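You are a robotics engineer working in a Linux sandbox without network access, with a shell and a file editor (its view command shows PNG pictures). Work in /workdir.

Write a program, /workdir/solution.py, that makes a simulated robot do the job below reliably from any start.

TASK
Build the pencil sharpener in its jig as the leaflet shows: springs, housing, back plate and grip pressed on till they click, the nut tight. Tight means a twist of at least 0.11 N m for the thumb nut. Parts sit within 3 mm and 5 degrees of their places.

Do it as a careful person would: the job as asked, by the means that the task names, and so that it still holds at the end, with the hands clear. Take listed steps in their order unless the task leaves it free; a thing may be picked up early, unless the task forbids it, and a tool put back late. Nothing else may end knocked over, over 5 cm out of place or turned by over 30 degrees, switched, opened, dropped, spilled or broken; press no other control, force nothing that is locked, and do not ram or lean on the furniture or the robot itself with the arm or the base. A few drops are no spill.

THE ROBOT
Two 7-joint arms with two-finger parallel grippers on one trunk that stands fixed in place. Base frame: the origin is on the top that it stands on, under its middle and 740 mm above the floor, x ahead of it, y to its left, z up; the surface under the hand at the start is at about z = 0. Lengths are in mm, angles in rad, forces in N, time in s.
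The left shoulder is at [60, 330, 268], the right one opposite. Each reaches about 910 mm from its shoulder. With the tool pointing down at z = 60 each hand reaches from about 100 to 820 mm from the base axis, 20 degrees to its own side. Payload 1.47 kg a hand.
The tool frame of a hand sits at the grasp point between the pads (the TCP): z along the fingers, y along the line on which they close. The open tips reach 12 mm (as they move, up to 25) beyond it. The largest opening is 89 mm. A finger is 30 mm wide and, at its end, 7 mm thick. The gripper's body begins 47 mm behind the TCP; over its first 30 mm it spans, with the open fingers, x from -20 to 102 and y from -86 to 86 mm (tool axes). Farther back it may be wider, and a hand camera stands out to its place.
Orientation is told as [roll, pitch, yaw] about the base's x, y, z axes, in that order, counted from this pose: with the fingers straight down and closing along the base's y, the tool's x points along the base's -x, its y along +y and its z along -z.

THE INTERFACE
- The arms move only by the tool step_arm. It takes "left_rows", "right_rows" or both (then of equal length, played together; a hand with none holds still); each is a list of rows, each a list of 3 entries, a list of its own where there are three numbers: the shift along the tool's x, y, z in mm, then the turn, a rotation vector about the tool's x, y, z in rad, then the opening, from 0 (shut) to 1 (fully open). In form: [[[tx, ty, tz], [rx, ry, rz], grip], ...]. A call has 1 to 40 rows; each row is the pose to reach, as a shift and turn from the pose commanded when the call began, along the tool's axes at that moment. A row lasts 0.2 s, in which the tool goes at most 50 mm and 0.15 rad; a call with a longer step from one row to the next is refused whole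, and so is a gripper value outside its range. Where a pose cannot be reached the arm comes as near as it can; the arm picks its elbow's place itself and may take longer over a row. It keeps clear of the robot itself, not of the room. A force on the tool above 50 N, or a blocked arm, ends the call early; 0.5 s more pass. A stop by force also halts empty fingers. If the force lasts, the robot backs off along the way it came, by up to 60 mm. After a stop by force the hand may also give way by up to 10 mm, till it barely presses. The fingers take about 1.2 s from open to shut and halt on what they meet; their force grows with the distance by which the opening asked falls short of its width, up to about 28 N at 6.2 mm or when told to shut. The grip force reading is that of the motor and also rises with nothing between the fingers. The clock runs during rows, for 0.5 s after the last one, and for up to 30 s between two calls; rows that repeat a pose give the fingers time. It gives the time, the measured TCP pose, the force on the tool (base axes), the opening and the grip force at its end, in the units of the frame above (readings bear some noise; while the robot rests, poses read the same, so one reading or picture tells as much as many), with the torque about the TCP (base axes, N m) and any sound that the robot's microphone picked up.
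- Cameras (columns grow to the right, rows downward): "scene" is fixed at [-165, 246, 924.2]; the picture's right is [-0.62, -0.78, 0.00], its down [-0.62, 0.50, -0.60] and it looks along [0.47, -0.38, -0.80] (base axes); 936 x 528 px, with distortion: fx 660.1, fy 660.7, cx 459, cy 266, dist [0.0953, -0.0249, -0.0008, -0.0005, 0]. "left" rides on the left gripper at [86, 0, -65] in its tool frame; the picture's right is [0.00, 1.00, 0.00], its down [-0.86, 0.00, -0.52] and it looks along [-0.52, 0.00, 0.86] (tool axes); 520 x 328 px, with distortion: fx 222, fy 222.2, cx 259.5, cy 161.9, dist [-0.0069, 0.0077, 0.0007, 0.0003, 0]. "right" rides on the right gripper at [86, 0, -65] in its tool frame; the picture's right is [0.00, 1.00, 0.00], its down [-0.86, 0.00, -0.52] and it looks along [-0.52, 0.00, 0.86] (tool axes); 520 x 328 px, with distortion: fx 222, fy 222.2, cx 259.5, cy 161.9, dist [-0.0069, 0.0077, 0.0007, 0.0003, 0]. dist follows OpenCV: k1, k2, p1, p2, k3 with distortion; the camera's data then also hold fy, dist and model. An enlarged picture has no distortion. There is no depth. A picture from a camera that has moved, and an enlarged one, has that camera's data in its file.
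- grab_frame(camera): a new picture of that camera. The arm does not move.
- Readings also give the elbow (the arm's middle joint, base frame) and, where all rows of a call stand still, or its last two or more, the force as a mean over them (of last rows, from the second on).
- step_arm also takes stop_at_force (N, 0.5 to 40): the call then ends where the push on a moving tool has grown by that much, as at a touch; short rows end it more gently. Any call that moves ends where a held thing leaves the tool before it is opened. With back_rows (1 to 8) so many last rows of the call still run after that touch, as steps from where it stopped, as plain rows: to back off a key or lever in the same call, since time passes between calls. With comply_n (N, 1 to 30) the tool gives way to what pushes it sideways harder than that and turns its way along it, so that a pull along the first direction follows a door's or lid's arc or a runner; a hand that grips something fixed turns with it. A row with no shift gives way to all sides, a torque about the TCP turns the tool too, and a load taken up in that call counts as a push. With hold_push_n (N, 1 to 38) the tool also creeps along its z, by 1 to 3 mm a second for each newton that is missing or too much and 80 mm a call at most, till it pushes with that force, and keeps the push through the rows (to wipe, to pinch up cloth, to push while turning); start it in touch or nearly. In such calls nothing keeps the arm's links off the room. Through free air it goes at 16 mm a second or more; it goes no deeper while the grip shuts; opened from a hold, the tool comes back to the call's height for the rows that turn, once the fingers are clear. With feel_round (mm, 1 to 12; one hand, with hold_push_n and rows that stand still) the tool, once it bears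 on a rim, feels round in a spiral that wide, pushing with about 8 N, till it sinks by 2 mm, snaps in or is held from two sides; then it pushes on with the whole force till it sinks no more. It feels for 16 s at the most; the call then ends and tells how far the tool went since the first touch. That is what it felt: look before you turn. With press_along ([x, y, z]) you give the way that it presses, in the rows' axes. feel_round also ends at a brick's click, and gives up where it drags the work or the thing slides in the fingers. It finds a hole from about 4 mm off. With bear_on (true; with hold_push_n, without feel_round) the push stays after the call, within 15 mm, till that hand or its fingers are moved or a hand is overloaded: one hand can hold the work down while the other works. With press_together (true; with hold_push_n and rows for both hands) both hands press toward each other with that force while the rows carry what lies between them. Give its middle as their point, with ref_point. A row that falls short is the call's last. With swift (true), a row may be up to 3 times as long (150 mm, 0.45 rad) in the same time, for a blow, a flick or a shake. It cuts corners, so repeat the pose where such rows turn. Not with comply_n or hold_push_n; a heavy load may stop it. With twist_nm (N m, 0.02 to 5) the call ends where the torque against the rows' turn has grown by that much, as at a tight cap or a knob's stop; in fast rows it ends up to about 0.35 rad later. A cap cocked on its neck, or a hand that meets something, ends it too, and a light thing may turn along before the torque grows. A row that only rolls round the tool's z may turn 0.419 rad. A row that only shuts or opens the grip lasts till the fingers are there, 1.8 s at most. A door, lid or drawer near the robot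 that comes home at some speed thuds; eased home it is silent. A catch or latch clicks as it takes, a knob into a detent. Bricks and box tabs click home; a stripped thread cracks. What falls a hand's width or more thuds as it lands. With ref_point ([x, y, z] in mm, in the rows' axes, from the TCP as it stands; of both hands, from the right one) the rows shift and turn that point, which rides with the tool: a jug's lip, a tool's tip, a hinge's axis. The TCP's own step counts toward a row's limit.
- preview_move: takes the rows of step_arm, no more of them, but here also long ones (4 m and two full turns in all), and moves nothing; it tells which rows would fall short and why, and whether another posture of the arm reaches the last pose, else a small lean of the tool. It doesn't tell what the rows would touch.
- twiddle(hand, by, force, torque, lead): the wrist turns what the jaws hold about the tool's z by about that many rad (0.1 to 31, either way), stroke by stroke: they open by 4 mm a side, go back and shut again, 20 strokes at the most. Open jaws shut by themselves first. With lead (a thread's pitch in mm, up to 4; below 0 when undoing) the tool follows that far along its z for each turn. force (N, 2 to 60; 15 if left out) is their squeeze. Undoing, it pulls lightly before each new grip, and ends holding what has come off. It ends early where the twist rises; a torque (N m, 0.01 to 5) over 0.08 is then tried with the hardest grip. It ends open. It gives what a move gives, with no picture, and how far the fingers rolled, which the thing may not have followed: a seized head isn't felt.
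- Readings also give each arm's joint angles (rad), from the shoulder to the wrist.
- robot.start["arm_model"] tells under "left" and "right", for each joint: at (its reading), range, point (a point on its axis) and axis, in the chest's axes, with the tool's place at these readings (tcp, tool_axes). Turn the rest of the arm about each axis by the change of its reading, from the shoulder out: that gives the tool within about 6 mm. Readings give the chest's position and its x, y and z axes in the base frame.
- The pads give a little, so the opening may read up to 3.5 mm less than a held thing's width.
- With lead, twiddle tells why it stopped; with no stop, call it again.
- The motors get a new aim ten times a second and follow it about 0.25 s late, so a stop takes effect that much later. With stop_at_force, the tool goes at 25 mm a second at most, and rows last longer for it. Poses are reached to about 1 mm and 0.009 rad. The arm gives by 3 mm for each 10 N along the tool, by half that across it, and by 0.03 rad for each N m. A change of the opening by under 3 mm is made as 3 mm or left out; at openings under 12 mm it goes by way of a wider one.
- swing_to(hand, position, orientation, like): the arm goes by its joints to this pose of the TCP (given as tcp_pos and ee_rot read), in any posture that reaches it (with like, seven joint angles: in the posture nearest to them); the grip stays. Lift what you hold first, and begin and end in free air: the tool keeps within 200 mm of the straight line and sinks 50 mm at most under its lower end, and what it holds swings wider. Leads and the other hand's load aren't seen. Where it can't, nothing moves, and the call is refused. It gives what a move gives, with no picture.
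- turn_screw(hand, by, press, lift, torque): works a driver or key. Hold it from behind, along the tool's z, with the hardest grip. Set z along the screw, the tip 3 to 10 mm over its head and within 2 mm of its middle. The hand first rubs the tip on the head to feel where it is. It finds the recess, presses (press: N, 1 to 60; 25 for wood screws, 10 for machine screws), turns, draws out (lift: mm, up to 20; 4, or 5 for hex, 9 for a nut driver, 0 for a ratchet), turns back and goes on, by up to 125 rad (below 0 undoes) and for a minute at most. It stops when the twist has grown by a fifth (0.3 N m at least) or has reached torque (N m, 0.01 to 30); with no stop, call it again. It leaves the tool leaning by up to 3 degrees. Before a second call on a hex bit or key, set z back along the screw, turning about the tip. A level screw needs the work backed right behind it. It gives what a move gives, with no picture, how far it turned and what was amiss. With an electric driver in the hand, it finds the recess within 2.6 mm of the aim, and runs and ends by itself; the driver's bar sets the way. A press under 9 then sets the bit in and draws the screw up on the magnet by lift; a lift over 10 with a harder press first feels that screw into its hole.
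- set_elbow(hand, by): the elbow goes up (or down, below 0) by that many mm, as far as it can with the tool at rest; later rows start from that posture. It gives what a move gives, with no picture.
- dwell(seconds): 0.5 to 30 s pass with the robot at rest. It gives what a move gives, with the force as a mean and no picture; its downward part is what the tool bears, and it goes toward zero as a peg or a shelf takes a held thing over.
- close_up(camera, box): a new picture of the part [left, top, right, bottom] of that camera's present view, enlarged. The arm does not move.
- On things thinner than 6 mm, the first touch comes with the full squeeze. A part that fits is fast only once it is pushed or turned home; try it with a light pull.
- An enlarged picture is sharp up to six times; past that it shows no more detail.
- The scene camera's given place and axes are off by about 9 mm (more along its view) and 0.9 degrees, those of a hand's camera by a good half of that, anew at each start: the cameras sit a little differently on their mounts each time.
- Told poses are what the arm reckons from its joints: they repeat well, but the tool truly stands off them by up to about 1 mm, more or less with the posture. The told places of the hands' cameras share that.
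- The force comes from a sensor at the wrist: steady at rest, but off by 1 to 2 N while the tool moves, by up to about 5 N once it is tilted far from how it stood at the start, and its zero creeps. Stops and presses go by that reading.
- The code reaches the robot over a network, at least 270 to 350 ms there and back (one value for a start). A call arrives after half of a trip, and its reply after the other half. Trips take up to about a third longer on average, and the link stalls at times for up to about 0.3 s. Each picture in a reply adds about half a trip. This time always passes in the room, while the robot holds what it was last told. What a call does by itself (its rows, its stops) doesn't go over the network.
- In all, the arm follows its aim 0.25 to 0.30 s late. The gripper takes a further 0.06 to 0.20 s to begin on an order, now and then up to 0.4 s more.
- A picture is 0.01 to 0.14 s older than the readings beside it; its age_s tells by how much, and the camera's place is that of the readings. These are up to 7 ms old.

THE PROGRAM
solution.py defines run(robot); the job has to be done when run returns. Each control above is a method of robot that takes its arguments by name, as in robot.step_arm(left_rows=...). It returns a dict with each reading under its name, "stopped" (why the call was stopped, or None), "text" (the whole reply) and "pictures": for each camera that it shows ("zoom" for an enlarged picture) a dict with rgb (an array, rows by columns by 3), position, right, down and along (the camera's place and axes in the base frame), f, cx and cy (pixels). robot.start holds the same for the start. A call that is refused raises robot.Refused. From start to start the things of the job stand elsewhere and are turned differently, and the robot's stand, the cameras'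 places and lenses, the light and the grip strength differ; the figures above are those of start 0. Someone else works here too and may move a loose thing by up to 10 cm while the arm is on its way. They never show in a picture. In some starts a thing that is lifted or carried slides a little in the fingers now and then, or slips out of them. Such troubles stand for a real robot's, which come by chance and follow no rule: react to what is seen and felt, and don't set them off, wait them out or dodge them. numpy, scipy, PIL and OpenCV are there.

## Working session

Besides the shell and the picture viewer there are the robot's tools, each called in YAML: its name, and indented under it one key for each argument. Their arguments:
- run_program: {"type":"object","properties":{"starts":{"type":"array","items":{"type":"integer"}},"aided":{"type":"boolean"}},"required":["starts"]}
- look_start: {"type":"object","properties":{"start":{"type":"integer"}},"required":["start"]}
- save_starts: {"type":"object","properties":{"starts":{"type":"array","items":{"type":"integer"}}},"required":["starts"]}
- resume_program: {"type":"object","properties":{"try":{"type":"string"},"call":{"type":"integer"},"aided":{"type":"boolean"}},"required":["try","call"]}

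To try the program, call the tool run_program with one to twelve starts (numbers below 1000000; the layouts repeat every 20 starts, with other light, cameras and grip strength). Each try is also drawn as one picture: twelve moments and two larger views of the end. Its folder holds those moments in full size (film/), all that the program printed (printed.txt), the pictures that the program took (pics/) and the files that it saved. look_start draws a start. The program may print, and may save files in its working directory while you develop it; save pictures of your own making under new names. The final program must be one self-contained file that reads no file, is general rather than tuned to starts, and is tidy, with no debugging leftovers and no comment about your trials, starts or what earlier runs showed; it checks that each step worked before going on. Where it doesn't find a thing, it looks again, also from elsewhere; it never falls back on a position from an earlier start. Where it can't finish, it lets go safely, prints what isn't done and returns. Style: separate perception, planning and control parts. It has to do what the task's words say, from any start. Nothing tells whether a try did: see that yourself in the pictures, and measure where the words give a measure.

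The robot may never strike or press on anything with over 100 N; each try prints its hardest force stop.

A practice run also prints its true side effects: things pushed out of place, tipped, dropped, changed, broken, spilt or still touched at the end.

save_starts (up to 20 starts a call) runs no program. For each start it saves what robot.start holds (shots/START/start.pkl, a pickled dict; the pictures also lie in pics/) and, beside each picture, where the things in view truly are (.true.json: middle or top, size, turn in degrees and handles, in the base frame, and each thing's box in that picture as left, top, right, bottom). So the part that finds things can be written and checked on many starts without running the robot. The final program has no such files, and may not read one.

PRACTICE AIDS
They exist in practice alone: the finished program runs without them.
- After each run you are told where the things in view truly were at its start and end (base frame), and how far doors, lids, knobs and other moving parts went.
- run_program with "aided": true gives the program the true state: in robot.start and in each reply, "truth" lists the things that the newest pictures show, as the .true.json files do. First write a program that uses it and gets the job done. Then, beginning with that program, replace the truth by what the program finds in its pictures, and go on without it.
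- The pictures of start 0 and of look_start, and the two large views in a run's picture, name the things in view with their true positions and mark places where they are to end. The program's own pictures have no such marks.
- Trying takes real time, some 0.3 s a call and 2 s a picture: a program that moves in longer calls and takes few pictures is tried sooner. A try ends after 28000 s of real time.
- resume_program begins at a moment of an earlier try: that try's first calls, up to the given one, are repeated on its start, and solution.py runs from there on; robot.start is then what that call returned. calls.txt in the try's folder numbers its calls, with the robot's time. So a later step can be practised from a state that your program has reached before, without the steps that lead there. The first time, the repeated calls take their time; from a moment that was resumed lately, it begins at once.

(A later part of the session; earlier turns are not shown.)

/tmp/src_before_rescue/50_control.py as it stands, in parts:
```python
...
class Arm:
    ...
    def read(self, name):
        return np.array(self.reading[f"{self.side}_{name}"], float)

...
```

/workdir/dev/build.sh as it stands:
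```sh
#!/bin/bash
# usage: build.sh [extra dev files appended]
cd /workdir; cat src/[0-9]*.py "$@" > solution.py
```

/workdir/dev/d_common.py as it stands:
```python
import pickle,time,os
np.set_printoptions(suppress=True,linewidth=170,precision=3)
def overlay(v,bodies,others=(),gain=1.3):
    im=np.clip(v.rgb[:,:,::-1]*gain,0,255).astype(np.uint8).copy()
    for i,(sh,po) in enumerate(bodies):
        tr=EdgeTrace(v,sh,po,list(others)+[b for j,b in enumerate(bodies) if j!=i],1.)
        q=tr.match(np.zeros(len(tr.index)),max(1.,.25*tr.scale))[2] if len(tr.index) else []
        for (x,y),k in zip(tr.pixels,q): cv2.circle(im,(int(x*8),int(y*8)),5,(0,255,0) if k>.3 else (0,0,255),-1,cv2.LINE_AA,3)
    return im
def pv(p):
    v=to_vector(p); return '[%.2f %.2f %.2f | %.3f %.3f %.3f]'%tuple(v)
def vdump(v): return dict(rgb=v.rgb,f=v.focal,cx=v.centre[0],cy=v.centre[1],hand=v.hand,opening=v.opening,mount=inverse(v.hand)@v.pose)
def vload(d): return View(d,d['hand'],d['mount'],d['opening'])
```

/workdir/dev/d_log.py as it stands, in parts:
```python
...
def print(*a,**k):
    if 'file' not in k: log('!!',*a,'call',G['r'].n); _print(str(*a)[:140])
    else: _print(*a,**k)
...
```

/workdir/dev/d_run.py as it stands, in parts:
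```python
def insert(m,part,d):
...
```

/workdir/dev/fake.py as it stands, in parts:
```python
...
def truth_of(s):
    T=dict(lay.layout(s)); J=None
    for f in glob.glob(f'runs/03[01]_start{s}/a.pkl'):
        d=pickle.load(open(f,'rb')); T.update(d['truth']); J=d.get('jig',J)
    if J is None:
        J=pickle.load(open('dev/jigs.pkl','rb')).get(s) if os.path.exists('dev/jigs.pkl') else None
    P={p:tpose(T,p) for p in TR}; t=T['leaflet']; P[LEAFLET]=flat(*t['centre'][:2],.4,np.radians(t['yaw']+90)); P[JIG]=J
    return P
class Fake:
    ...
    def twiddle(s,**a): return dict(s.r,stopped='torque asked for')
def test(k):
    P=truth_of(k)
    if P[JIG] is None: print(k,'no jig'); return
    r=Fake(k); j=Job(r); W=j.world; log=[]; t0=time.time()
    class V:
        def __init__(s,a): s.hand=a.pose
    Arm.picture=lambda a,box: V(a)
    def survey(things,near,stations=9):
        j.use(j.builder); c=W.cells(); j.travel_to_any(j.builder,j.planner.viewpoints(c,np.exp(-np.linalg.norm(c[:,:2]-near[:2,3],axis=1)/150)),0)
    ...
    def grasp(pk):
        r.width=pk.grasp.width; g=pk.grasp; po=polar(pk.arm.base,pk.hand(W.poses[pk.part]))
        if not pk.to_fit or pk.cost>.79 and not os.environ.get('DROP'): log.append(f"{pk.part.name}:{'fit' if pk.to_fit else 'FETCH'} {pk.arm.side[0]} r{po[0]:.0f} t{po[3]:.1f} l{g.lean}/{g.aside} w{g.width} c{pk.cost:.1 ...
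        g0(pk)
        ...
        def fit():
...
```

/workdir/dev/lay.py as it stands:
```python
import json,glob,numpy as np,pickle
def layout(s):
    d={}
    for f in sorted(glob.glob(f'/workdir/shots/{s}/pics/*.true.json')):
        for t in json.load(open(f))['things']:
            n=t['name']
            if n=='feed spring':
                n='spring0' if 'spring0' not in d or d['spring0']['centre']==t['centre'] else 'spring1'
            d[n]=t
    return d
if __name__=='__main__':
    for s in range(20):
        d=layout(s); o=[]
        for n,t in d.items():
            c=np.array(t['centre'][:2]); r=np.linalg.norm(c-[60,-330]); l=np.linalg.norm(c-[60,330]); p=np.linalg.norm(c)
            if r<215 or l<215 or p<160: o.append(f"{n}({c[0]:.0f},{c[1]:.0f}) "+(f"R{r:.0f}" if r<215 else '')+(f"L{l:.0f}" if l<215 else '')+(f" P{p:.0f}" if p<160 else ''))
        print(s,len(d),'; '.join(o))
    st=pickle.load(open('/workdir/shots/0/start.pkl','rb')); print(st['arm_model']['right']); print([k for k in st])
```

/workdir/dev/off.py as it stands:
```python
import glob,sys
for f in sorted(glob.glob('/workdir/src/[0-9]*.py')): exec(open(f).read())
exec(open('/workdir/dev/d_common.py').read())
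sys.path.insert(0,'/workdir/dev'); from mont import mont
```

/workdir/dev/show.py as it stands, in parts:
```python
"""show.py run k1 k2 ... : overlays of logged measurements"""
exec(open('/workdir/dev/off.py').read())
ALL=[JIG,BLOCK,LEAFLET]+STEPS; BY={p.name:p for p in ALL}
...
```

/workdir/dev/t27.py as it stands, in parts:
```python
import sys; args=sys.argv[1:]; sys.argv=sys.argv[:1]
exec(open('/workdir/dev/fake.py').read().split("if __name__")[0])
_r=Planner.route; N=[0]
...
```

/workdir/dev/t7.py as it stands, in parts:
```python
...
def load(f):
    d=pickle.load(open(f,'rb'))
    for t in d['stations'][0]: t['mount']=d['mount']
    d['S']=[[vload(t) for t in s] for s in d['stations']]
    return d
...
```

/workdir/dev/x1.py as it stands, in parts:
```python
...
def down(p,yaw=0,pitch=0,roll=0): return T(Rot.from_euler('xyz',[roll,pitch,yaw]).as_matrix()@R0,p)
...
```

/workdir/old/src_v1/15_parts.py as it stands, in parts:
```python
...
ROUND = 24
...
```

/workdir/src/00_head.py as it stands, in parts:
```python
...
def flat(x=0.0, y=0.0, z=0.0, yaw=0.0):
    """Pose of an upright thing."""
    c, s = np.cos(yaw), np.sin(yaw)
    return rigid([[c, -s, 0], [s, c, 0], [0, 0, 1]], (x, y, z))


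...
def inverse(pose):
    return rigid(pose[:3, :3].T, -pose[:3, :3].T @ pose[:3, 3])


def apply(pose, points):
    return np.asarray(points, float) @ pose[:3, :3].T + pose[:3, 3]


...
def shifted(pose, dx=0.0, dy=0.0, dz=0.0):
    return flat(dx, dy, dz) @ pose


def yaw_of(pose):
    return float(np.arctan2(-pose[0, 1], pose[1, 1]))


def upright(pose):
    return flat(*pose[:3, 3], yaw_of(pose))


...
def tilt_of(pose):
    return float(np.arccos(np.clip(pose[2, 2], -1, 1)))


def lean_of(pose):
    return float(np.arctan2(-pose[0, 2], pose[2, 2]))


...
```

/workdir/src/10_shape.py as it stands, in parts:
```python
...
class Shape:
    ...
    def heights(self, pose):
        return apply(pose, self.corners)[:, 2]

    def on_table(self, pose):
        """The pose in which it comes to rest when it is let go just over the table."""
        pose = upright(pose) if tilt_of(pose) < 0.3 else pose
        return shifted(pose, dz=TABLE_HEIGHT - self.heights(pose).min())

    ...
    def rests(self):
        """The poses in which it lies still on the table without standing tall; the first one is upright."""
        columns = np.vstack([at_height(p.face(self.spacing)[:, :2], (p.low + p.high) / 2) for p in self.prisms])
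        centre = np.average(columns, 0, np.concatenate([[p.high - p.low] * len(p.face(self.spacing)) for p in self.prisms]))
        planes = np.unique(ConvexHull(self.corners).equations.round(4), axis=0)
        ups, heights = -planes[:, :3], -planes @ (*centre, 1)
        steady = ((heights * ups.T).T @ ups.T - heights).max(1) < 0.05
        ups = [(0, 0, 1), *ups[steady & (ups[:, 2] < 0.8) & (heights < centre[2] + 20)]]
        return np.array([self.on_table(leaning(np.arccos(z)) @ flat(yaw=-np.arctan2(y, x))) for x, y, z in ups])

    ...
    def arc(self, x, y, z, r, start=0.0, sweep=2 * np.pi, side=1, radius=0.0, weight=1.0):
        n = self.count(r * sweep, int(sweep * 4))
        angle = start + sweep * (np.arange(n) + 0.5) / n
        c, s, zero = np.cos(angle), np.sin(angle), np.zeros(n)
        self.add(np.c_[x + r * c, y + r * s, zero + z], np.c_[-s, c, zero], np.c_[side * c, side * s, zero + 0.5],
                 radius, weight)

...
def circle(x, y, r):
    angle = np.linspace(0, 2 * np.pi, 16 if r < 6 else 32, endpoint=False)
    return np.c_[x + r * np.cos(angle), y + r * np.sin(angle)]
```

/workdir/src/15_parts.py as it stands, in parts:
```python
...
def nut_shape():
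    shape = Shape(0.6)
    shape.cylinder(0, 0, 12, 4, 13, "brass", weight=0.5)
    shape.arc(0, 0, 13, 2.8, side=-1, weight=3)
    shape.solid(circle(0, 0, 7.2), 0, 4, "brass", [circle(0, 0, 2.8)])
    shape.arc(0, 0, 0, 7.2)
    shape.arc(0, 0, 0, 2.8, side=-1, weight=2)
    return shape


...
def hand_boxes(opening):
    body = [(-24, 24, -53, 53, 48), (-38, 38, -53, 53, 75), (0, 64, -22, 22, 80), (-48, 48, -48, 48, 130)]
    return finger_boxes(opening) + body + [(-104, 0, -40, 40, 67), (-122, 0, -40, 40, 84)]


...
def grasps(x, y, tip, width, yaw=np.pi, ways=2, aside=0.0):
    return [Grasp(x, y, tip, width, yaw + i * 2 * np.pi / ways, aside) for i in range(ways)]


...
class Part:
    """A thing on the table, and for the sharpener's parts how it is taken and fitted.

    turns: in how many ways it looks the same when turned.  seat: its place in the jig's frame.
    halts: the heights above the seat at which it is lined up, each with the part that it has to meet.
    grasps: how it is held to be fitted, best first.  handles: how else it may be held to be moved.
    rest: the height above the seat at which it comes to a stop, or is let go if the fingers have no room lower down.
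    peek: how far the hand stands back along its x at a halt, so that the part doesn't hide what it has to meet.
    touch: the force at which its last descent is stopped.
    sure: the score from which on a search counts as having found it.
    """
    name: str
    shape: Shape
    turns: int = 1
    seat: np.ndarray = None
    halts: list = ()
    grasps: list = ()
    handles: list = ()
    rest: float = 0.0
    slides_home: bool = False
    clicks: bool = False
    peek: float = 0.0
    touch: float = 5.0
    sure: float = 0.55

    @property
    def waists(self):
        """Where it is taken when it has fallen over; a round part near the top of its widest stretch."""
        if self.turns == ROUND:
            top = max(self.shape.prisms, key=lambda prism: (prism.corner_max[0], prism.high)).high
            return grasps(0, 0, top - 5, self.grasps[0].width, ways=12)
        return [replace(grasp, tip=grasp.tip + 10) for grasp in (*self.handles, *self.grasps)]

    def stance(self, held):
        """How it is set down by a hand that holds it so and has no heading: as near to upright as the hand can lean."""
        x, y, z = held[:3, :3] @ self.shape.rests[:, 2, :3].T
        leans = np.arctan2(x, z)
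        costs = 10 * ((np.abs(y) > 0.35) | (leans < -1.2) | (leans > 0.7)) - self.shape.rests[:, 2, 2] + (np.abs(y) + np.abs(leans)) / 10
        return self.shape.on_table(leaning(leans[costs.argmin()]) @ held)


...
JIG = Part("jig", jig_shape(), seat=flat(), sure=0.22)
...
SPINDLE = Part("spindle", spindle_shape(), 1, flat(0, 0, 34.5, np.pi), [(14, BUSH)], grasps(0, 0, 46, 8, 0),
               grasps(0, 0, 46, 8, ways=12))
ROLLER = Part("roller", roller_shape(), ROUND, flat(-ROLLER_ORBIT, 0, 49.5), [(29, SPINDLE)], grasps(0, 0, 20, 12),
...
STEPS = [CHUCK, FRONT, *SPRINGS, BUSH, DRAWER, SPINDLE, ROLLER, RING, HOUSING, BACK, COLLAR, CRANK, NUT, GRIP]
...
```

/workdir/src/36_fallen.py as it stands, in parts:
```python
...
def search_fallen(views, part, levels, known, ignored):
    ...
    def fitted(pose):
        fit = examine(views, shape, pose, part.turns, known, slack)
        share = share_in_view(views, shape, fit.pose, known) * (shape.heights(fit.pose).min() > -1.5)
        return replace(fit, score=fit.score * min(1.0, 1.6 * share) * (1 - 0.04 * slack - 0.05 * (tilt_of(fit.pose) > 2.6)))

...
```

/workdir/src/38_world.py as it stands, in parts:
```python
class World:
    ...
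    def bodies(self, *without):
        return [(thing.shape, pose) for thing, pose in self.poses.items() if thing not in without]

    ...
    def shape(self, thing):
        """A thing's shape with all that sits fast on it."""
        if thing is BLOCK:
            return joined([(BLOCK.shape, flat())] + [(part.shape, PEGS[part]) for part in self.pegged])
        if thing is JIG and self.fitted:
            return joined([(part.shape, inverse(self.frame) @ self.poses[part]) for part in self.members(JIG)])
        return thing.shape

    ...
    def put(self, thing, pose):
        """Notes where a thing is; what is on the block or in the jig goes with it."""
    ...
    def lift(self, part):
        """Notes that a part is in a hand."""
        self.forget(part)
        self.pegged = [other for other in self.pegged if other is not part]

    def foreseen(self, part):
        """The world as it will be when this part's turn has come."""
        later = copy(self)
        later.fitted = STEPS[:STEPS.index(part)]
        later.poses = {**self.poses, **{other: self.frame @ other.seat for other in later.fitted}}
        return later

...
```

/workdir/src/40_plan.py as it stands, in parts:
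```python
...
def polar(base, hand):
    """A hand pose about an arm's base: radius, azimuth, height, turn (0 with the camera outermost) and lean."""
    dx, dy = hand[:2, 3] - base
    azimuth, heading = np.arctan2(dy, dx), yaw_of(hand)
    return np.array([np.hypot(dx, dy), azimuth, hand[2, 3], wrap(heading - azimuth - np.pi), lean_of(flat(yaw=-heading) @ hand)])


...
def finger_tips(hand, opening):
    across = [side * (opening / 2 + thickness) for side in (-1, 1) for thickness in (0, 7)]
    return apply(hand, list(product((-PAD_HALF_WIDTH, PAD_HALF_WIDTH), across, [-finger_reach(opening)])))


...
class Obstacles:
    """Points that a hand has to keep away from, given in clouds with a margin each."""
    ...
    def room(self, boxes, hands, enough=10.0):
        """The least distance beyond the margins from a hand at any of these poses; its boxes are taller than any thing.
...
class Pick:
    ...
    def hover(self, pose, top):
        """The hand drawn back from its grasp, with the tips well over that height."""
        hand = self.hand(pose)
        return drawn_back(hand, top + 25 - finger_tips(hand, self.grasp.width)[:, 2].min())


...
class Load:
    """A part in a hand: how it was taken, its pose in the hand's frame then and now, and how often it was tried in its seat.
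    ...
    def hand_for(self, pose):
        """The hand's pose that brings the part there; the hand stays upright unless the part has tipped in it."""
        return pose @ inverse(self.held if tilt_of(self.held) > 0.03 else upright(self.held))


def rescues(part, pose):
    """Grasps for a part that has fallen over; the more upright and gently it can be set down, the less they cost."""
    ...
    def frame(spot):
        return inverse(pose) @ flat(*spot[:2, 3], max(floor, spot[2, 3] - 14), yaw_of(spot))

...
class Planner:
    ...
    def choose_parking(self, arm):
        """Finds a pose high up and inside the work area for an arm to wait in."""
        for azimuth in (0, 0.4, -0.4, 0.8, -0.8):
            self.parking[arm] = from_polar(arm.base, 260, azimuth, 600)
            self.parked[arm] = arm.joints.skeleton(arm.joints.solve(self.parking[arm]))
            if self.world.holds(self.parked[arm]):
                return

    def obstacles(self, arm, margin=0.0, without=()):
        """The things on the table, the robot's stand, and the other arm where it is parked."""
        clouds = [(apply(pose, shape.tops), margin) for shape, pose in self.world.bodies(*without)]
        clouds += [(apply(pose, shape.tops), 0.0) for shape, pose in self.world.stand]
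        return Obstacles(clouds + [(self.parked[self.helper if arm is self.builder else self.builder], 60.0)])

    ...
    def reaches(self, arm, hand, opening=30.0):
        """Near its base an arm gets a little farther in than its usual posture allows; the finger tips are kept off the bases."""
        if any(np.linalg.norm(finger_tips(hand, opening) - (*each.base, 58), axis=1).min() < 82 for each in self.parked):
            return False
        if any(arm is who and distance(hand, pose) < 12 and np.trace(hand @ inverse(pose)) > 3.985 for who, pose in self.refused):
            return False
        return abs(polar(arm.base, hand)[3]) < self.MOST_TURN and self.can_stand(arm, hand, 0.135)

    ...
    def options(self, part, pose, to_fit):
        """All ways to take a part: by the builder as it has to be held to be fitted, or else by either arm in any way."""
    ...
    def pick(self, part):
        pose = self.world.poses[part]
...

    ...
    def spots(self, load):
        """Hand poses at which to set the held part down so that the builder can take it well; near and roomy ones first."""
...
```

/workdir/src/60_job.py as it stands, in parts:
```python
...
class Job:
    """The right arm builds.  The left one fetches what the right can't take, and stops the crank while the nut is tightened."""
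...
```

```bash
cd /workdir && python - <<'EOF'
import sys
sys.path.insert(0,'dev'); from rep import rep
rep('15_parts.py','circle(0, 0, 7.2), 0, 4','circle(0, 0, 6.8), 0, 4','shape.arc(0, 0, 0, 7.2)','shape.arc(0, 0, 0, 6.8)')
rep('36_fallen.py','0.05 * (tilt_of(fit.pose) > 2.6)','0.03 * (tilt_of(fit.pose) > 2.6)')
EOF
dev/build.sh; cat > dev/t37.py <<'EOF'
# offline: how a part that lies in each of its rests is brought to hand
exec(open('/workdir/dev/fake.py').read().split("def test(k)")[0])
P=truth_of(0); rnd=np.random.default_rng(int(sys.argv[1]))
for part in [p for p in STEPS if p.name in sys.argv[2:]]:
    R=part.shape.rests; seen=[]
    for i,rest in enumerate(R):
        if part.turns==ROUND and any(abs(tilt_of(rest)-t)<.1 for t in seen) or i==0 or (len(R)>8 and part.turns!=ROUND and i%3): continue
        seen.append(tilt_of(rest))
        r=Fake(0); j=Job(r); W=j.world
        for t,p in P.items(): W.put(t,p)
        later=W.foreseen(part); W.fitted,W.poses=later.fitted,later.poses; W.pegged=[q for q in W.pegged if q not in W.fitted]; W.lift(part)
        j.planner.choose_parking(j.builder)
        ob=j.planner.obstacles(j.builder); tr=cKDTree(ob.points[ob.points[:,2]<100,:2])
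        while True:
            pose=flat(*(W.frame[:2,3]+rnd.normal(0,150,2)),0,rnd.uniform(0,6.3))@rest
            if tr.query(apply(pose,part.shape.corners)[:,:2])[0].min()>25 and 200<polar(j.builder.base,pose)[0]<550 and pose[0,3]>150: break
        out=[]; t0=time.time()
        for n in range(4):
            W.put(part,pose); pk=j.planner.pick(part)
            if pk is None: out.append('NO PICK'); break
            hand=pk.hand(pose); held=inverse(hand)@pose@flat(yaw=pk.turn); load=Load(pk,held,held); pk.arm.aim=hand; W.lift(part)
            out.append(f"tilt{tilt_of(pose):.2f} {pk.arm.side[0]} w{pk.grasp.width:.0f} l{pk.grasp.lean} t{polar(pk.arm.base,hand)[3]:.1f} c{pk.cost:.1f}")
            if load.ready:
                h=load.hand_for(W.frame@part.seat); out.append(f"READY {polar(j.builder.base,h).round(2)} reach {j.planner.reaches(j.builder,h)} room {Obstacles([(apply(p,s.tops),0.) for s,p in W.bodies()]).room(hand_boxes(pk.grasp.width+5),[h]):.1f}"); break
            h=next(j.planner.spots(load),None)
            if h is None: out.append('NO SPOT'); break
            pose=part.shape.on_table(h@held); out.append(f"-> l{polar(pk.arm.base,h)[4]:.2f} drop{part.shape.heights(h@held).min():.1f}")
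        print(part.name,i,' | '.join(out),'%.0fs'%(time.time()-t0),flush=True)
EOF
(timeout 500 python dev/t37.py 1 spindle drawer chuck > /tmp/a1.txt 2>&1 &); timeout 500 python dev/t37.py 1 "spring 1" bush roller housing collar crank "thumb nut" grip "back plate" > /tmp/a2.txt 2>&1; sleep 20; cut -c1-260 /tmp/a1.txt /tmp/a2.txt | head -70
```

```text
chuck 1 tilt1.57 r w46 l0.65 t-0.8 c1.2 | -> l-0.92 drop9.9 | tilt0.00 r w46 l0.0 t-0.9 c0.2 | READY [307.31   0.75  36.52  -0.76  -0.  ] reach True room 1.7 0s
chuck 2 tilt1.57 r w5 l0 t-1.1 c3.4 | -> l0.00 drop0.4 | tilt1.57 r w5 l-1.1 t-1.1 c0.3 | -> l0.47 drop0.4 | tilt0.00 r w46 l0.0 t-1.9 c0.5 | READY [307.31   0.75  36.52  -0.76  -0.  ] reach True room 1.7 0s
chuck 3 tilt1.57 r w5 l0 t0.5 c3.3 | -> l0.00 drop0.4 | tilt1.57 r w5 l-1.1 t-1.0 c0.3 | -> l0.47 drop0.4 | tilt0.00 r w46 l0.0 t1.4 c0.3 | READY [307.31   0.75  36.52  -0.76  -0.  ] reach True room 1.7 0s
chuck 4 NO PICK 0s
chuck 5 tilt2.04 r w5 l0 t-0.7 c0.2 | -> l-0.00 drop0.4 | tilt2.03 r w5 l0 t-0.7 c0.2 | -> l-0.00 drop0.4 | tilt2.03 r w5 l0 t-0.7 c0.2 | -> l-0.00 drop0.4 | tilt2.03 r w5 l0 t-0.7 c0.2 | -> l0.00 drop0.4 0s
chuck 6 NO PICK 0s
drawer 1 tilt1.57 r w46 l0.47 t-2.2 c3.7 | -> l0.47 drop0.4 | tilt1.57 r w46 l0.47 t1.0 c0.3 | -> l-1.10 drop0.4 | tilt0.00 r w46 l0.0 t-1.3 c0.3 | READY [278.03   0.86  78.    -0.86  -0.  ] reach True room 10.0 0s
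drawer 2 tilt3.14 r w46 l-1.1 t-1.4 c0.3 | -> l0.47 drop0.4 | tilt1.57 r w46 l-1.1 t-1.4 c0.4 | -> l0.47 drop0.4 | tilt0.00 r w46 l0.0 t1.7 c0.4 | READY [278.03   0.86  78.    -0.86  -0.  ] reach True room 10.0 0s
drawer 3 tilt1.57 r w42 l0.65 t-0.3 c0.1 | -> l-0.92 drop0.4 | tilt0.00 r w46 l0.0 t1.3 c0.3 | READY [278.03   0.86  78.    -0.86  -0.  ] reach True room 10.0 0s
drawer 4 tilt3.14 r w42 l0.65 t-0.4 c0.1 | -> l-0.92 drop0.4 | tilt1.57 r w42 l0.47 t0.3 c0.1 | -> l-1.10 drop0.4 | tilt0.00 r w46 l0.0 t-2.0 c0.5 | READY [278.03   0.86  78.    -0.86  -0.  ] reach True room 10.0 0s
drawer 5 tilt1.57 r w42 l0 t-1.2 c3.4 | -> l0.00 drop0.4 | tilt1.57 r w42 l0.65 t1.1 c0.3 | -> l-0.92 drop0.4 | tilt0.00 r w46 l0.0 t0.3 c0.1 | READY [278.03   0.86  78.    -0.86  -0.  ] reach True room 10.0 0s
drawer 6 tilt1.57 r w46 l0.65 t0.7 c0.2 | -> l-0.92 drop0.4 | tilt0.00 r w46 l0.0 t-0.1 c0.0 | READY [278.03   0.86  78.    -0.86  -0.  ] reach True room 10.0 0s
spindle 3 tilt1.65 r w8 l0.65 t1.6 c0.4 | READY [294.15   0.77  94.04  -0.58  -1.  ] reach True room -1.0 0s
spindle 6 tilt1.65 r w8 l0 t1.2 c3.6 | -> l0.00 drop0.4 | tilt1.65 r w8 l0.65 t-0.4 c0.1 | READY [301.12   0.79  94.05  -0.99  -1.  ] reach True room -1.0 0s
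spindle 9 tilt1.65 r w8 l0 t0.8 c3.5 | -> l-0.00 drop0.4 | tilt1.65 r w8 l0.47 t2.4 c0.6 | READY [293.25   0.76  88.82  -0.46  -1.18] reach True room -1.0 0s
spindle 12 tilt1.65 r w8 l0.65 t1.4 c3.6 | -> l0.65 drop0.4 | tilt1.65 r w8 l0.65 t2.1 c0.5 | READY [308.14   0.8   94.25  -1.3   -1.  ] reach True room -1.0 0s
spindle 15 tilt3.14 r w8 l0.47 t1.9 c2.3 | -> l-1.02 drop21.1 | tilt1.65 r w8 l0.47 t2.4 c0.6 | READY [297.68   0.78  88.82  -0.79  -1.18] reach True room -1.0 1s
spindle 18 tilt1.67 r w8 l-1.1 t-1.8 c3.9 | -> l-1.10 drop0.4 | tilt1.67 r w8 l0.65 t-1.0 c0.3 | READY [330.85   0.69  94.26   2.45  -1.02] reach True room -1.0 0s
spring 1 1 tilt1.57 r w10 l0.65 t-0.7 c0.2 | -> l-0.92 drop0.4 | tilt0.00 r w10 l0.0 t0.0 c0.0 | READY [339.24   0.73  75.74  -1.52   0.  ] reach True room 5.0 0s
spring 1 9 tilt3.14 r w10 l0.65 t-2.3 c1.4 | -> l-0.92 drop17.9 | tilt1.57 r w10 l-1.1 t1.7 c0.4 | -> l0.47 drop0.4 | tilt0.00 r w10 l0.0 t0.0 c0.0 | READY [339.24   0.73  75.74  -1.52   0.  ] reach True room 5.0 1s
bush 1 tilt1.57 r w16 l0 t0.1 c2.6 | -> l-0.00 drop0.4 | tilt1.57 r w16 l-1.1 t2.4 c0.6 | -> l0.47 drop6.2 | tilt0.00 r w16 l0.0 t0.0 c0.0 | READY [303.27   0.72  63.84   0.06  -0.  ] reach True room -1.0 3s
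bush 17 tilt3.14 r w16 l0.65 t2.7 c1.7 | -> l-0.92 drop14.9 | tilt1.57 r w16 l-1.1 t2.8 c1.4 | -> l0.47 drop6.2 | tilt0.00 r w16 l0.0 t-0.0 c0.0 | READY [303.27   0.72  63.84   0.06  -0.  ] reach True room -1.0 2s
roller 1 tilt1.57 r w12 l0.47 t0.1 c0.9 | -> l-1.10 drop8.9 | tilt0.00 r w12 l0.0 t0.0 c0.0 | READY [308.17   0.75  94.78  -0.75  -0.  ] reach True room -1.0 0s
roller 17 tilt3.14 r w12 l0.65 t-2.3 c1.4 | -> l-0.92 drop16.9 | tilt1.57 r w12 l0.47 t-0.9 c2.6 | -> l-1.10 drop8.9 | tilt0.00 r w12 l0.0 t-2.1 c0.5 | READY [308.17   0.75  94.78  -0.75  -0.  ] reach True room -1.0 5s
housing 1 NO PICK 0s
housing 2 tilt3.14 r w58 l0 t-0.4 c3.2 | -> l0.00 drop0.4 | tilt3.14 r w3 l0.65 t-1.2 c0.3 | NO SPOT 110s
housing 3 NO PICK 0s
back plate 1 tilt3.14 r w58 l0.65 t0.3 c0.1 | -> l0.65 drop0.4 | tilt3.14 r w58 l0 t0.4 c0.1 | -> l-0.00 drop0.4 | tilt3.14 r w58 l0 t0.3 c0.1 | -> l-0.00 drop0.4 | tilt3.14 r w58 l0 t0.3 c0.1 | -> l-0.00 drop0.4 0s
collar 1 tilt1.57 r w18 l0.65 t-1.2 c1.9 | -> l-0.92 drop20.1 | tilt0.00 r w18 l0.0 t0.0 c0.0 | READY [315.9    0.73 117.86  -0.73  -0.  ] reach True room 2.4 0s
collar 17 tilt3.14 r w18 l-1.1 t-1.3 c0.3 | -> l0.47 drop5.9 | tilt1.57 r w18 l-1.1 t-1.3 c0.3 | -> l0.47 drop12.2 | tilt0.00 r w18 l0.0 t0.0 c0.0 | READY [315.9    0.73 117.86  -0.73  -0.  ] reach True room 2.4 0s
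crank 3 tilt2.69 r w5 l0 t0.3 c2.4 | -> l-0.00 drop0.4 | tilt2.69 r w5 l0 t0.3 c2.4 | -> l-0.00 drop0.4 | tilt2.69 r w5 l0 t0.3 c2.4 | -> l-0.00 drop0.4 | tilt2.69 r w5 l0 t0.3 c2.4 | -> l-0.00 drop0.4 88s
crank 6 tilt2.73 r w5 l0 t0.9 c2.5 | -> l-0.03 drop0.4 | tilt2.70 r w5 l0 t0.8 c0.2 | -> l-0.00 drop0.4 | tilt2.70 r w5 l0 t0.7 c0.2 | -> l-0.00 drop0.4 | tilt2.70 r w5 l0 t0.7 c0.2 | -> l-0.00 drop0.4 0s
crank 9 tilt2.80 r w5 l0 t0.2 c0.9 | -> l0.07 drop0.4 | tilt2.73 r w5 l0 t0.2 c0.2 | -> l0.00 drop0.4 | tilt2.73 r w5 l0 t0.1 c0.2 | -> l0.00 drop0.4 | tilt2.73 r w5 l0 t0.1 c0.2 | -> l0.00 drop0.4 0s
crank 12 tilt2.84 r w18 l0 t0.7 c2.9 | -> l-0.03 drop0.4 | tilt2.86 r w5 l0 t0.4 c2.7 | -> l0.07 drop0.4 | tilt2.79 r w5 l0 t0.2 c0.2 | -> l0.07 drop0.4 | tilt2.72 r w5 l0 t0.2 c0.3 | -> l-0.00 drop0.4 42s
crank 15 tilt2.85 r w5 l0 t-1.0 c0.8 | -> l0.02 drop0.4 | tilt2.87 r w5 l0 t-0.2 c2.8 | -> l-0.00 drop0.4 | tilt2.87 r w5 l0 t-0.2 c2.8 | -> l-0.00 drop0.4 | tilt2.87 r w5 l0 t-0.2 c2.8 | -> l-0.00 drop0.4 208s
thumb nut 1 tilt1.57 r w24 l0.65 t1.1 c1.1 | -> l-0.92 drop14.9 | tilt0.00 r w24 l0.0 t0.0 c0.0 | READY [315.88   0.73 137.77  -0.73  -0.  ] reach True room 7.6 0s
thumb nut 17 NO PICK 0s
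grip 1 tilt1.52 r w17 l0.65 t0.6 c0.8 | -> l-0.87 drop7.2 | tilt0.00 r w17 l0.0 t0.0 c0.0 | READY [283.26   0.83 142.84  -0.84  -0.  ] reach True room 8.5 0s
grip 17 tilt3.14 r w17 l0.65 t0.4 c1.4 | -> l-0.97 drop15.0 | tilt1.52 r w17 l0.65 t-0.8 c0.9 | -> l-0.87 drop7.2 | tilt0.00 r w17 l0.0 t0.0 c0.0 | READY [283.26   0.83 142.84  -0.84  -0.  ] reach True room 8.5 3s
```

```bash
cd /workdir && for f in runs/04[0-5]_start*/log.txt; do grep -q "^PLAN" $f && continue; awk -v f=$f '/held thing left/{l=$0} /slipped out/{s=$0; want=1; sub(/.*row/,"row",l); sub(/\(.*measured one/,"",l); sub(/!! Setback in .fit the /,"",s); sub(/: the part.*/,"",s); printf "%s %s | %s", substr(f,6,12), s, l; l=""} want&&/seek_fallen/{x=$0; sub(/.*seek_fallen/,"",x); print " |" x; want=0} END{if(want)print ""}' $f; done | cut -c1-230
```

```text
042_start9/l bush' | row 9   [239.1, -142.2, 126.6] t 450.9
044_start101 thumb nut' | row 1   [180.7, -414.6, 52.2] t 929.6 | 169 thumb nut 0.81 at [ 181.73 -416.26   -0.15] tilt 0.02 views 6 truth[0.4 0.2 0.7] yaw -115.0 tilt 0
044_start101 thumb nut' | row 1   [267.9, -455.5, 58.7] t 1017.9 | 178 thumb nut 0.73 at [ 250.   -476.68   12.05] tilt 3.13 views 6 truth[-0.  -0.4  1.5] yaw 25.0 tilt 180
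045_start105 chuck' | row 3   [150.3, -19.5, 86.2] t 118.3 | 005 chuck 0.71 at [151.95 -28.57  -0.31] tilt 0.00 views 6 truth[ 0.6 -0.1  0.3] yaw -86.0 tilt 0
045_start105 bush' | row 9  thud [261.1, -86.8, 125.0] t 406.6 | 055 bush 0.81 at [235.75 -46.45   0.4 ] tilt 0.00 views 6 truth[ 0.2 -0.6 -0.3] yaw -106.0 tilt 0
045_start116 crank' | row 8   [216.7, -443.7, 113.5] t 1127.4 | 183 crank 0.82 at [ 201.45 -551.15   -0.17] tilt 0.04 views 6 truth[ 0.1 -0.2 -0.1] yaw 34.0 tilt 0
045_start119 thumb nut' | row 11   [307.0, -285.2, 133.5] t 940.1 | 170 thumb nut 0.19 at [ 257.32 -187.99   21.95] tilt 1.15 views 6 truth[-120.3  -93.9  -17.6] yaw -27.0 tilt 0
045_start123 chuck' | row 1   [258.0, 138.9, 126.5] t 149.8 | 005 chuck 0.72 at [267.52 132.72  18.41] tilt 0.27 views 6 truth[-0.6  0.3 -0.6] yaw -141.0 tilt 15
045_start123 ring gear' | row 6   [298.7, -228.3, 599.8] t 846.3 | 112 ring gear 0.78 at [ 77.2  149.66   0.4 ] tilt 0.00 views 6 truth[ 0.8 -0.7 -0.4] yaw -157.0 tilt 0
045_start126 chuck' |  | 004 chuck 0.70 at [115.01 -66.6   -0.45] tilt 0.00 views 6 truth[0.8 0.2 0.5] yaw -108.0 tilt 0
```

```bash
cd /workdir && cat > /tmp/sp.py <<'EOF'
exec(open('/workdir/dev/off.py').read())
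pts=np.vstack([apply(p.seat,p.shape.tops) for p in [JIG]+STEPS[:STEPS.index(SPINDLE)]])
def gap(boxes,hand):
    b=np.array(boxes); lo,hi=b[:,[0,2,4]],b[:,[1,3,4]]+(0,0,150); l=apply(inverse(hand),pts)
    return np.linalg.norm(np.maximum(lo-l[:,None],l[:,None]-hi).clip(0),axis=2).min()
print([ (round(tilt_of(r),2), round(float(np.arctan2(r[2,1],r[2,0])),2)) for r in SPINDLE.shape.rests])
for tip in (46,52):
  SPINDLE.handles=grasps(0,0,tip,8,ways=12)
  pose=SPINDLE.shape.rests[3]
  for g,c in rescues(SPINDLE,pose):
    if c<1.5 and g.gape==12 and g.frame[0,0]*0==0:
        held=inverse(g.hand); st=SPINDLE.stance(held)
        if tilt_of(st)>.3: continue
        hand=upright(st)@g.hand; hand=shifted(hand,dz=34.5-st[2,3])
        tips=finger_tips(hand,8)
        print(tip,g.lean,g.aside,'c%.1f'%c,'lean %.2f'%lean_of(flat(yaw=-yaw_of(hand))@hand),'tips z',tips[:,2].min().round(1),tips[:,2].max().round(1),[round(gap(hand_boxes(13),flat(yaw=a)@hand)) for a in np.arange(0,6.28,.35)])
EOF
python /tmp/sp.py | cut -c1-400
```

```text
[(0.0, 0.0), (1.65, 0.1), (1.65, -0.1), (1.65, 0.2), (1.65, 0.2), (1.65, -0.2), (1.65, -0.2), (1.65, 0.29), (1.65, -0.29), (1.65, 0.3), (1.65, -0.3), (1.65, 0.49), (1.65, -0.49), (1.64, 0.69), (1.64, -0.69), (3.14, 3.14), (1.65, 1.82), (1.65, -1.82), (1.67, -3.14)]
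46 -1.1 -16 c0.0 lean 0.55 tips z 73.9 91.0 [4, 7, 5, 5, 4, 4, 6, 7, 5, 4, 7, 5, 5, 4, 4, 6, 7, 5]
46 0.47 13 c0.0 lean -1.18 tips z 64.0 94.0 [0, 0, 1, 0, 0, 0, 0, 1, 0, 0, 0, 1, 0, 0, 0, 0, 1, 0]
46 0.65 13 c0.0 lean -1.00 tips z 66.7 94.0 [0, 0, 3, 0, 0, 0, 1, 3, 0, 0, 0, 3, 0, 0, 0, 1, 3, 0]
46 0.47 13 c0.0 lean -1.18 tips z 64.0 94.0 [0, 0, 1, 0, 0, 0, 0, 1, 0, 0, 0, 1, 0, 0, 0, 0, 1, 0]
46 0.65 13 c0.0 lean -1.00 tips z 66.7 94.0 [0, 0, 3, 0, 0, 0, 1, 3, 0, 0, 0, 3, 0, 0, 0, 1, 3, 0]
46 -1.1 -16 c0.0 lean 0.55 tips z 73.9 91.0 [4, 7, 5, 5, 4, 4, 6, 7, 5, 4, 7, 5, 5, 4, 4, 6, 7, 5]
52 -1.1 -16 c0.0 lean 0.55 tips z 79.8 97.0 [9, 9, 7, 8, 7, 9, 11, 12, 10, 9, 9, 7, 8, 7, 9, 11, 12, 10]
52 0.47 13 c0.0 lean -1.18 tips z 70.0 100.0 [0, 1, 5, 2, 0, 0, 0, 3, 0, 0, 1, 5, 2, 0, 0, 1, 2, 0]
52 0.65 13 c0.0 lean -1.00 tips z 72.6 100.0 [2, 4, 7, 4, 2, 0, 4, 5, 2, 2, 4, 7, 4, 2, 1, 4, 5, 2]
52 0.47 13 c0.0 lean -1.18 tips z 64.0 94.0 [0, 0, 1, 0, 0, 0, 0, 1, 0, 0, 0, 1, 0, 0, 0, 0, 1, 0]
52 0.65 13 c0.0 lean -1.00 tips z 66.7 94.0 [0, 0, 3, 0, 0, 0, 1, 3, 0, 0, 0, 3, 0, 0, 0, 1, 3, 0]
52 -1.1 -16 c0.0 lean 0.55 tips z 73.9 91.0 [4, 7, 5, 5, 4, 4, 6, 7, 5, 4, 7, 5, 5, 4, 4, 6, 7, 5]
```

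```bash
cd /workdir && python - <<'EOF'
import sys
sys.path.insert(0,'dev'); from rep import rep
rep('10_shape.py','heights < centre[2] + 20','heights < centre[2] + 17')
rep('15_parts.py','''    sure: the score from which on a search counts as having found it.
''','''    sure: the score from which on a search counts as having found it.
    leans: between which angles the hand may lean as it puts the part down.
''','''    sure: float = 0.55
''','''    sure: float = 0.55
    leans: tuple = (-1.2, 0.7)
''','''        costs = 10 * ((np.abs(y) > 0.35) | (leans < -1.2) | (leans > 0.7)) - self.shape.rests[:, 2, 2] + (np.abs(y) + np.abs(leans)) / 10
''','''        too_far = (np.abs(y) > 0.35) | (leans != leans.clip(*self.leans))
        costs = 10 * too_far - self.shape.rests[:, 2, 2] + (np.abs(y) + np.abs(leans)) / 10
''','''               grasps(0, 0, 46, 8, ways=12))''','''               grasps(0, 0, 46, 8, ways=12), leans=(-0.4, 0.7))''')
EOF
dev/build.sh; sed -i 's/if pk is None: out.append(.NO PICK.); break/if pk is None: out.append("NO PICK %s r%.0f"%(pose[:3,3].round(),polar(j.builder.base,pose)[0])); break/' dev/t37.py; (timeout 500 python dev/t37.py 1 spindle > /tmp/a1.txt 2>&1 &); for s in 1 2 3; do timeout 500 python dev/t37.py $s "thumb nut"; done > /tmp/a2.txt 2>&1; sleep 10; cut -c1-260 /tmp/a1.txt /tmp/a2.txt | head -70
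```

```text
spindle 3 tilt1.65 r w8 l0 t-1.3 c3.6 | -> l0.00 drop0.4 | tilt1.65 r w8 l-1.1 t1.9 c0.5 | READY [296.83   0.77 103.88   2.57   0.55] reach True room 4.2 11s
spindle 6 tilt1.65 r w8 l0 t0.1 c3.3 | -> l-0.00 drop0.4 | tilt1.65 r w8 l-1.1 t-1.6 c0.4 | READY [302.69   0.79 103.89   2.16   0.55] reach True room -1.0 0s
spindle 9 tilt1.65 r w8 l0 t0.9 c3.5 | -> l-0.00 drop0.4 | tilt1.65 r w8 l-1.1 t2.6 c0.6 | READY [295.47   0.76 103.93   2.68   0.55] reach True room 5.0 0s
spindle 12 tilt1.65 r w8 l0 t-1.0 c3.6 | -> l-0.00 drop0.4 | tilt1.65 r w8 l-1.1 t1.7 c0.4 | READY [309.03   0.79 104.07   1.85   0.55] reach True room -1.0 1s
spindle 15 NO PICK [ 540. -296.   10.] r481 0s
thumb nut 1 tilt1.57 r w24 l0 t0.0 c2.5 | -> l-0.00 drop0.4 | tilt1.57 r w24 l-1.1 t2.4 c0.6 | -> l0.47 drop6.9 | tilt0.00 r w24 l0.0 t0.0 c0.0 | READY [315.88   0.73 137.77  -0.73  -0.  ] reach True room 7.6 10s
thumb nut 17 tilt3.14 r w24 l0.65 t-0.2 c0.9 | -> l-0.92 drop10.9 | tilt1.57 r w24 l-1.1 t2.3 c0.6 | -> l0.47 drop6.9 | tilt0.00 r w24 l0.0 t0.0 c0.0 | READY [315.88   0.73 137.77  -0.73  -0.  ] reach True room 7.6 3s
thumb nut 1 tilt1.57 r w24 l0 t0.7 c2.7 | -> l0.00 drop0.4 | tilt1.57 r w24 l-1.1 t2.3 c0.6 | -> l0.47 drop6.9 | tilt0.00 r w24 l0.0 t0.0 c0.0 | READY [315.88   0.73 137.77  -0.73  -0.  ] reach True room 7.6 0s
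thumb nut 17 tilt3.14 r w24 l-1.1 t-1.8 c0.5 | -> l0.47 drop2.9 | tilt1.57 r w24 l-1.1 t-1.9 c0.5 | -> l0.47 drop6.9 | tilt0.00 r w24 l0.0 t0.0 c0.0 | READY [315.88   0.73 137.77  -0.73  -0.  ] reach True room 7.6 0s
thumb nut 1 tilt1.57 r w24 l0.65 t1.1 c1.1 | -> l-0.92 drop14.9 | tilt0.00 r w24 l0.0 t0.0 c0.0 | READY [315.88   0.73 137.77  -0.73  -0.  ] reach True room 7.6 0s
thumb nut 17 tilt3.14 r w24 l-1.1 t-2.2 c0.5 | -> l0.47 drop2.9 | tilt1.57 r w24 l-1.1 t2.6 c0.6 | -> l0.47 drop6.9 | tilt0.00 r w24 l0.0 t0.0 c0.0 | READY [315.88   0.73 137.77  -0.73  -0.  ] reach True room 7.6 0s
```

```bash
cd /workdir && sed -i 's/(len(R)>8 and part.turns!=ROUND and i%3)/(part is SPINDLE and i<15) or (part is CRANK and i%3)/' dev/t37.py; (for s in 1 2 3; do timeout 500 python dev/t37.py $s spindle; done > /tmp/a1.txt 2>&1 &); for s in 4 5 6; do timeout 500 python dev/t37.py $s spindle; done > /tmp/a2.txt 2>&1; sleep 10; cut -c1-260 /tmp/a1.txt /tmp/a2.txt | head -70
```

```text
spindle 15 tilt1.65 r w8 l0.65 t-1.3 c3.6 | -> l0.65 drop0.4 | tilt1.65 r w8 l-1.1 t1.8 c0.5 | READY [306.5    0.66 103.9   -1.98   0.55] reach True room -1.0 1s
spindle 16 tilt1.65 r w8 l0 t0.1 c3.3 | -> l-0.00 drop0.4 | tilt1.65 r w8 l-1.1 t-1.6 c0.4 | READY [334.71   0.76 103.94   0.55   0.55] reach True room 5.1 0s
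spindle 17 tilt1.67 r w8 l0 t1.0 c3.6 | -> l-0.00 drop0.4 | tilt1.67 r w8 l-1.1 t2.6 c0.6 | READY [328.57   0.69 104.14  -0.7    0.57] reach True room -1.0 0s
spindle 15 tilt1.65 r w8 l0.65 t-0.2 c3.4 | -> l0.65 drop0.4 | tilt1.65 r w8 l-1.1 t-1.9 c0.5 | READY [305.92   0.66 103.9   -1.99   0.55] reach True room -1.0 1s
spindle 16 tilt1.65 r w8 l0.65 t-0.4 c3.4 | -> l0.65 drop0.4 | tilt1.65 r w8 l-1.1 t2.2 c0.5 | READY [334.71   0.76 103.94   0.55   0.55] reach True room 5.1 1s
spindle 17 tilt1.67 r w8 l0 t-1.4 c3.7 | -> l-0.00 drop0.4 | tilt1.67 r w8 l-1.1 t-0.6 c0.1 | READY [328.57   0.69 104.14  -0.7    0.57] reach True room -1.0 0s
spindle 15 tilt1.65 r w8 l0 t1.0 c3.6 | -> l-0.00 drop0.4 | tilt1.65 r w8 l-1.1 t-1.4 c0.3 | READY [305.92   0.66 103.9   -1.99   0.55] reach True room -1.0 0s
spindle 16 NO PICK [157. -32.  10.] r313 0s
spindle 17 tilt1.67 r w8 l0 t-0.0 c3.3 | -> l0.00 drop0.4 | tilt1.67 r w8 l-1.1 t-0.9 c0.2 | READY [328.57   0.69 104.14  -0.7    0.57] reach True room -1.0 0s
spindle 15 tilt1.65 r w8 l0.47 t2.5 c3.9 | -> l0.47 drop0.4 | tilt1.65 r w8 l-1.1 t2.0 c0.5 | READY [306.5    0.66 103.9   -1.98   0.55] reach True room -1.0 1s
spindle 16 tilt1.65 r w8 l0.65 t0.1 c3.3 | -> l0.65 drop0.4 | tilt1.65 r w8 l-1.1 t1.8 c0.5 | READY [335.05   0.76 103.94   0.55   0.55] reach True room 4.9 3s
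spindle 17 tilt1.67 r w8 l-1.1 t2.6 c0.6 | READY [328.57   0.69 104.14  -0.7    0.57] reach True room -1.0 0s
spindle 15 NO PICK [541. -79.  10.] r543 0s
spindle 16 tilt1.65 r w8 l0 t1.0 c3.6 | -> l-0.00 drop0.4 | tilt1.65 r w8 l-1.1 t2.0 c0.5 | READY [334.71   0.76 103.94   0.55   0.55] reach True room 5.1 0s
spindle 17 tilt1.67 r w8 l0.47 t-0.3 c3.7 | -> l0.47 drop0.4 | tilt1.67 r w8 l-1.1 t2.3 c0.6 | READY [328.57   0.69 104.14  -0.7    0.57] reach True room -1.0 0s
spindle 15 tilt1.65 r w8 l0.47 t-1.0 c3.6 | -> l0.47 drop0.4 | tilt1.65 r w8 l-1.1 t-1.7 c0.4 | READY [306.5    0.66 103.9   -1.98   0.55] reach True room -1.0 1s
spindle 16 tilt1.65 r w8 l0.65 t0.8 c3.5 | -> l0.65 drop0.4 | tilt1.65 r w8 l-1.1 t-1.6 c0.4 | READY [334.71   0.76 103.94   0.55   0.55] reach True room 5.1 2s
spindle 17 NO PICK [ 558. -142.   17.] r533 0s
```

```bash
cd /workdir && cat > /tmp/sp.py <<'EOF'
exec(open('/workdir/dev/fake.py').read().split("def test(k)")[0])
P=truth_of(0); part=SPINDLE
r=Fake(0); j=Job(r); W=j.world
for t,p in P.items(): W.put(t,p)
later=W.foreseen(part); W.fitted,W.poses=later.fitted,later.poses; W.pegged=[q for q in W.pegged if q not in W.fitted]; W.lift(part)
pose=SPINDLE.shape.rests[15]
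for g,c in rescues(SPINDLE,pose):
    if c<1 and g.gape==12:
        held=inverse(g.hand); h=W.frame@part.seat@g.hand
        print(g.lean,[(t.name,round(Obstacles([(apply(p,t.shape.tops),0.)]).room(hand_boxes(13),[h]),1)) for t,p in W.poses.items() if Obstacles([(apply(p,t.shape.tops),0.)]).room(hand_boxes(13),[h])<10])
print({t.name:(inverse(W.frame)@p)[:2,3].round() for t,p in W.poses.items()}, W.frame[:2,3])
for xy in((157,-32),(541,-79),(558,-142)):
  for yaw in (0,1.5,3,4.5):
    pose=flat(*xy,0,yaw)@SPINDLE.shape.rests[15]; W.put(part,pose); pl=j.planner
    ob=pl.obstacles(j.builder,without=[part]); itself=Obstacles([(apply(pose,q),0.) for q in(part.shape.tops,part.shape.corners)])
    o=[]
    for pk in pl.options(part,pose,False):
        if pk.grasp.lean==0 and pk.grasp.aside==0 and pk.grasp.gape==5:
            boxes,hands=hand_boxes(pk.grasp.opening),[pk.hand(pose),pk.hover(pose,20)]
            o.append((round(ob.room(boxes,hands),1),round(itself.room(boxes,hands[:1]),1),pl.reaches(pk.arm,hands[0])))
    print(xy,yaw,o[:2],pl.pick(part) is not None)
EOF
python /tmp/sp.py | cut -c1-400
```

```text
-1.1 [('front plate', -1.0)]
-1.1 [('front plate', -1.0)]
{'chuck': array([ 0., -0.]), 'front plate': array([0., 0.]), 'bush': array([0., 0.]), 'drawer': array([-54.,  -0.]), 'ring gear': array([ -35., -223.]), 'housing': array([-47., 380.]), 'back plate': array([ 24., 154.]), 'collar': array([-152.,  -54.]), 'crank': array([ -63., -305.]), 'grip': array([  83., -389.]), 'thumb nut': array([-168., -363.]), 'roller': array([  43., -186.]), 'spring 1': arr
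(157, -32) 0 [(-1.0, -1.0, True), (-1.0, 0.3, True)] True
(157, -32) 1.5 [(10.0, 0.3, True), (10.0, -1.0, True)] True
(157, -32) 3 [(1.6, -1.0, True), (1.2, 0.3, True)] False
(157, -32) 4.5 [(10.0, 0.3, True), (10.0, -1.0, True)] True
(541, -79) 0 [(-1.0, -1.0, True), (-1.0, 0.3, True)] True
(541, -79) 1.5 [(-1.0, 0.3, True), (-1.0, -1.0, True)] False
(541, -79) 3 [(-1.0, -1.0, False), (-1.0, 0.3, False)] False
(541, -79) 4.5 [(-1.0, 0.3, True), (-1.0, -1.0, True)] True
(558, -142) 0 [(-1.0, -1.0, True), (-1.0, 0.3, True)] True
(558, -142) 1.5 [(-1.0, 0.3, True), (-1.0, -1.0, True)] False
(558, -142) 3 [(-1.0, -1.0, False), (-1.0, 0.3, False)] False
(558, -142) 4.5 [(-1.0, 0.3, True), (-1.0, -1.0, True)] True
```

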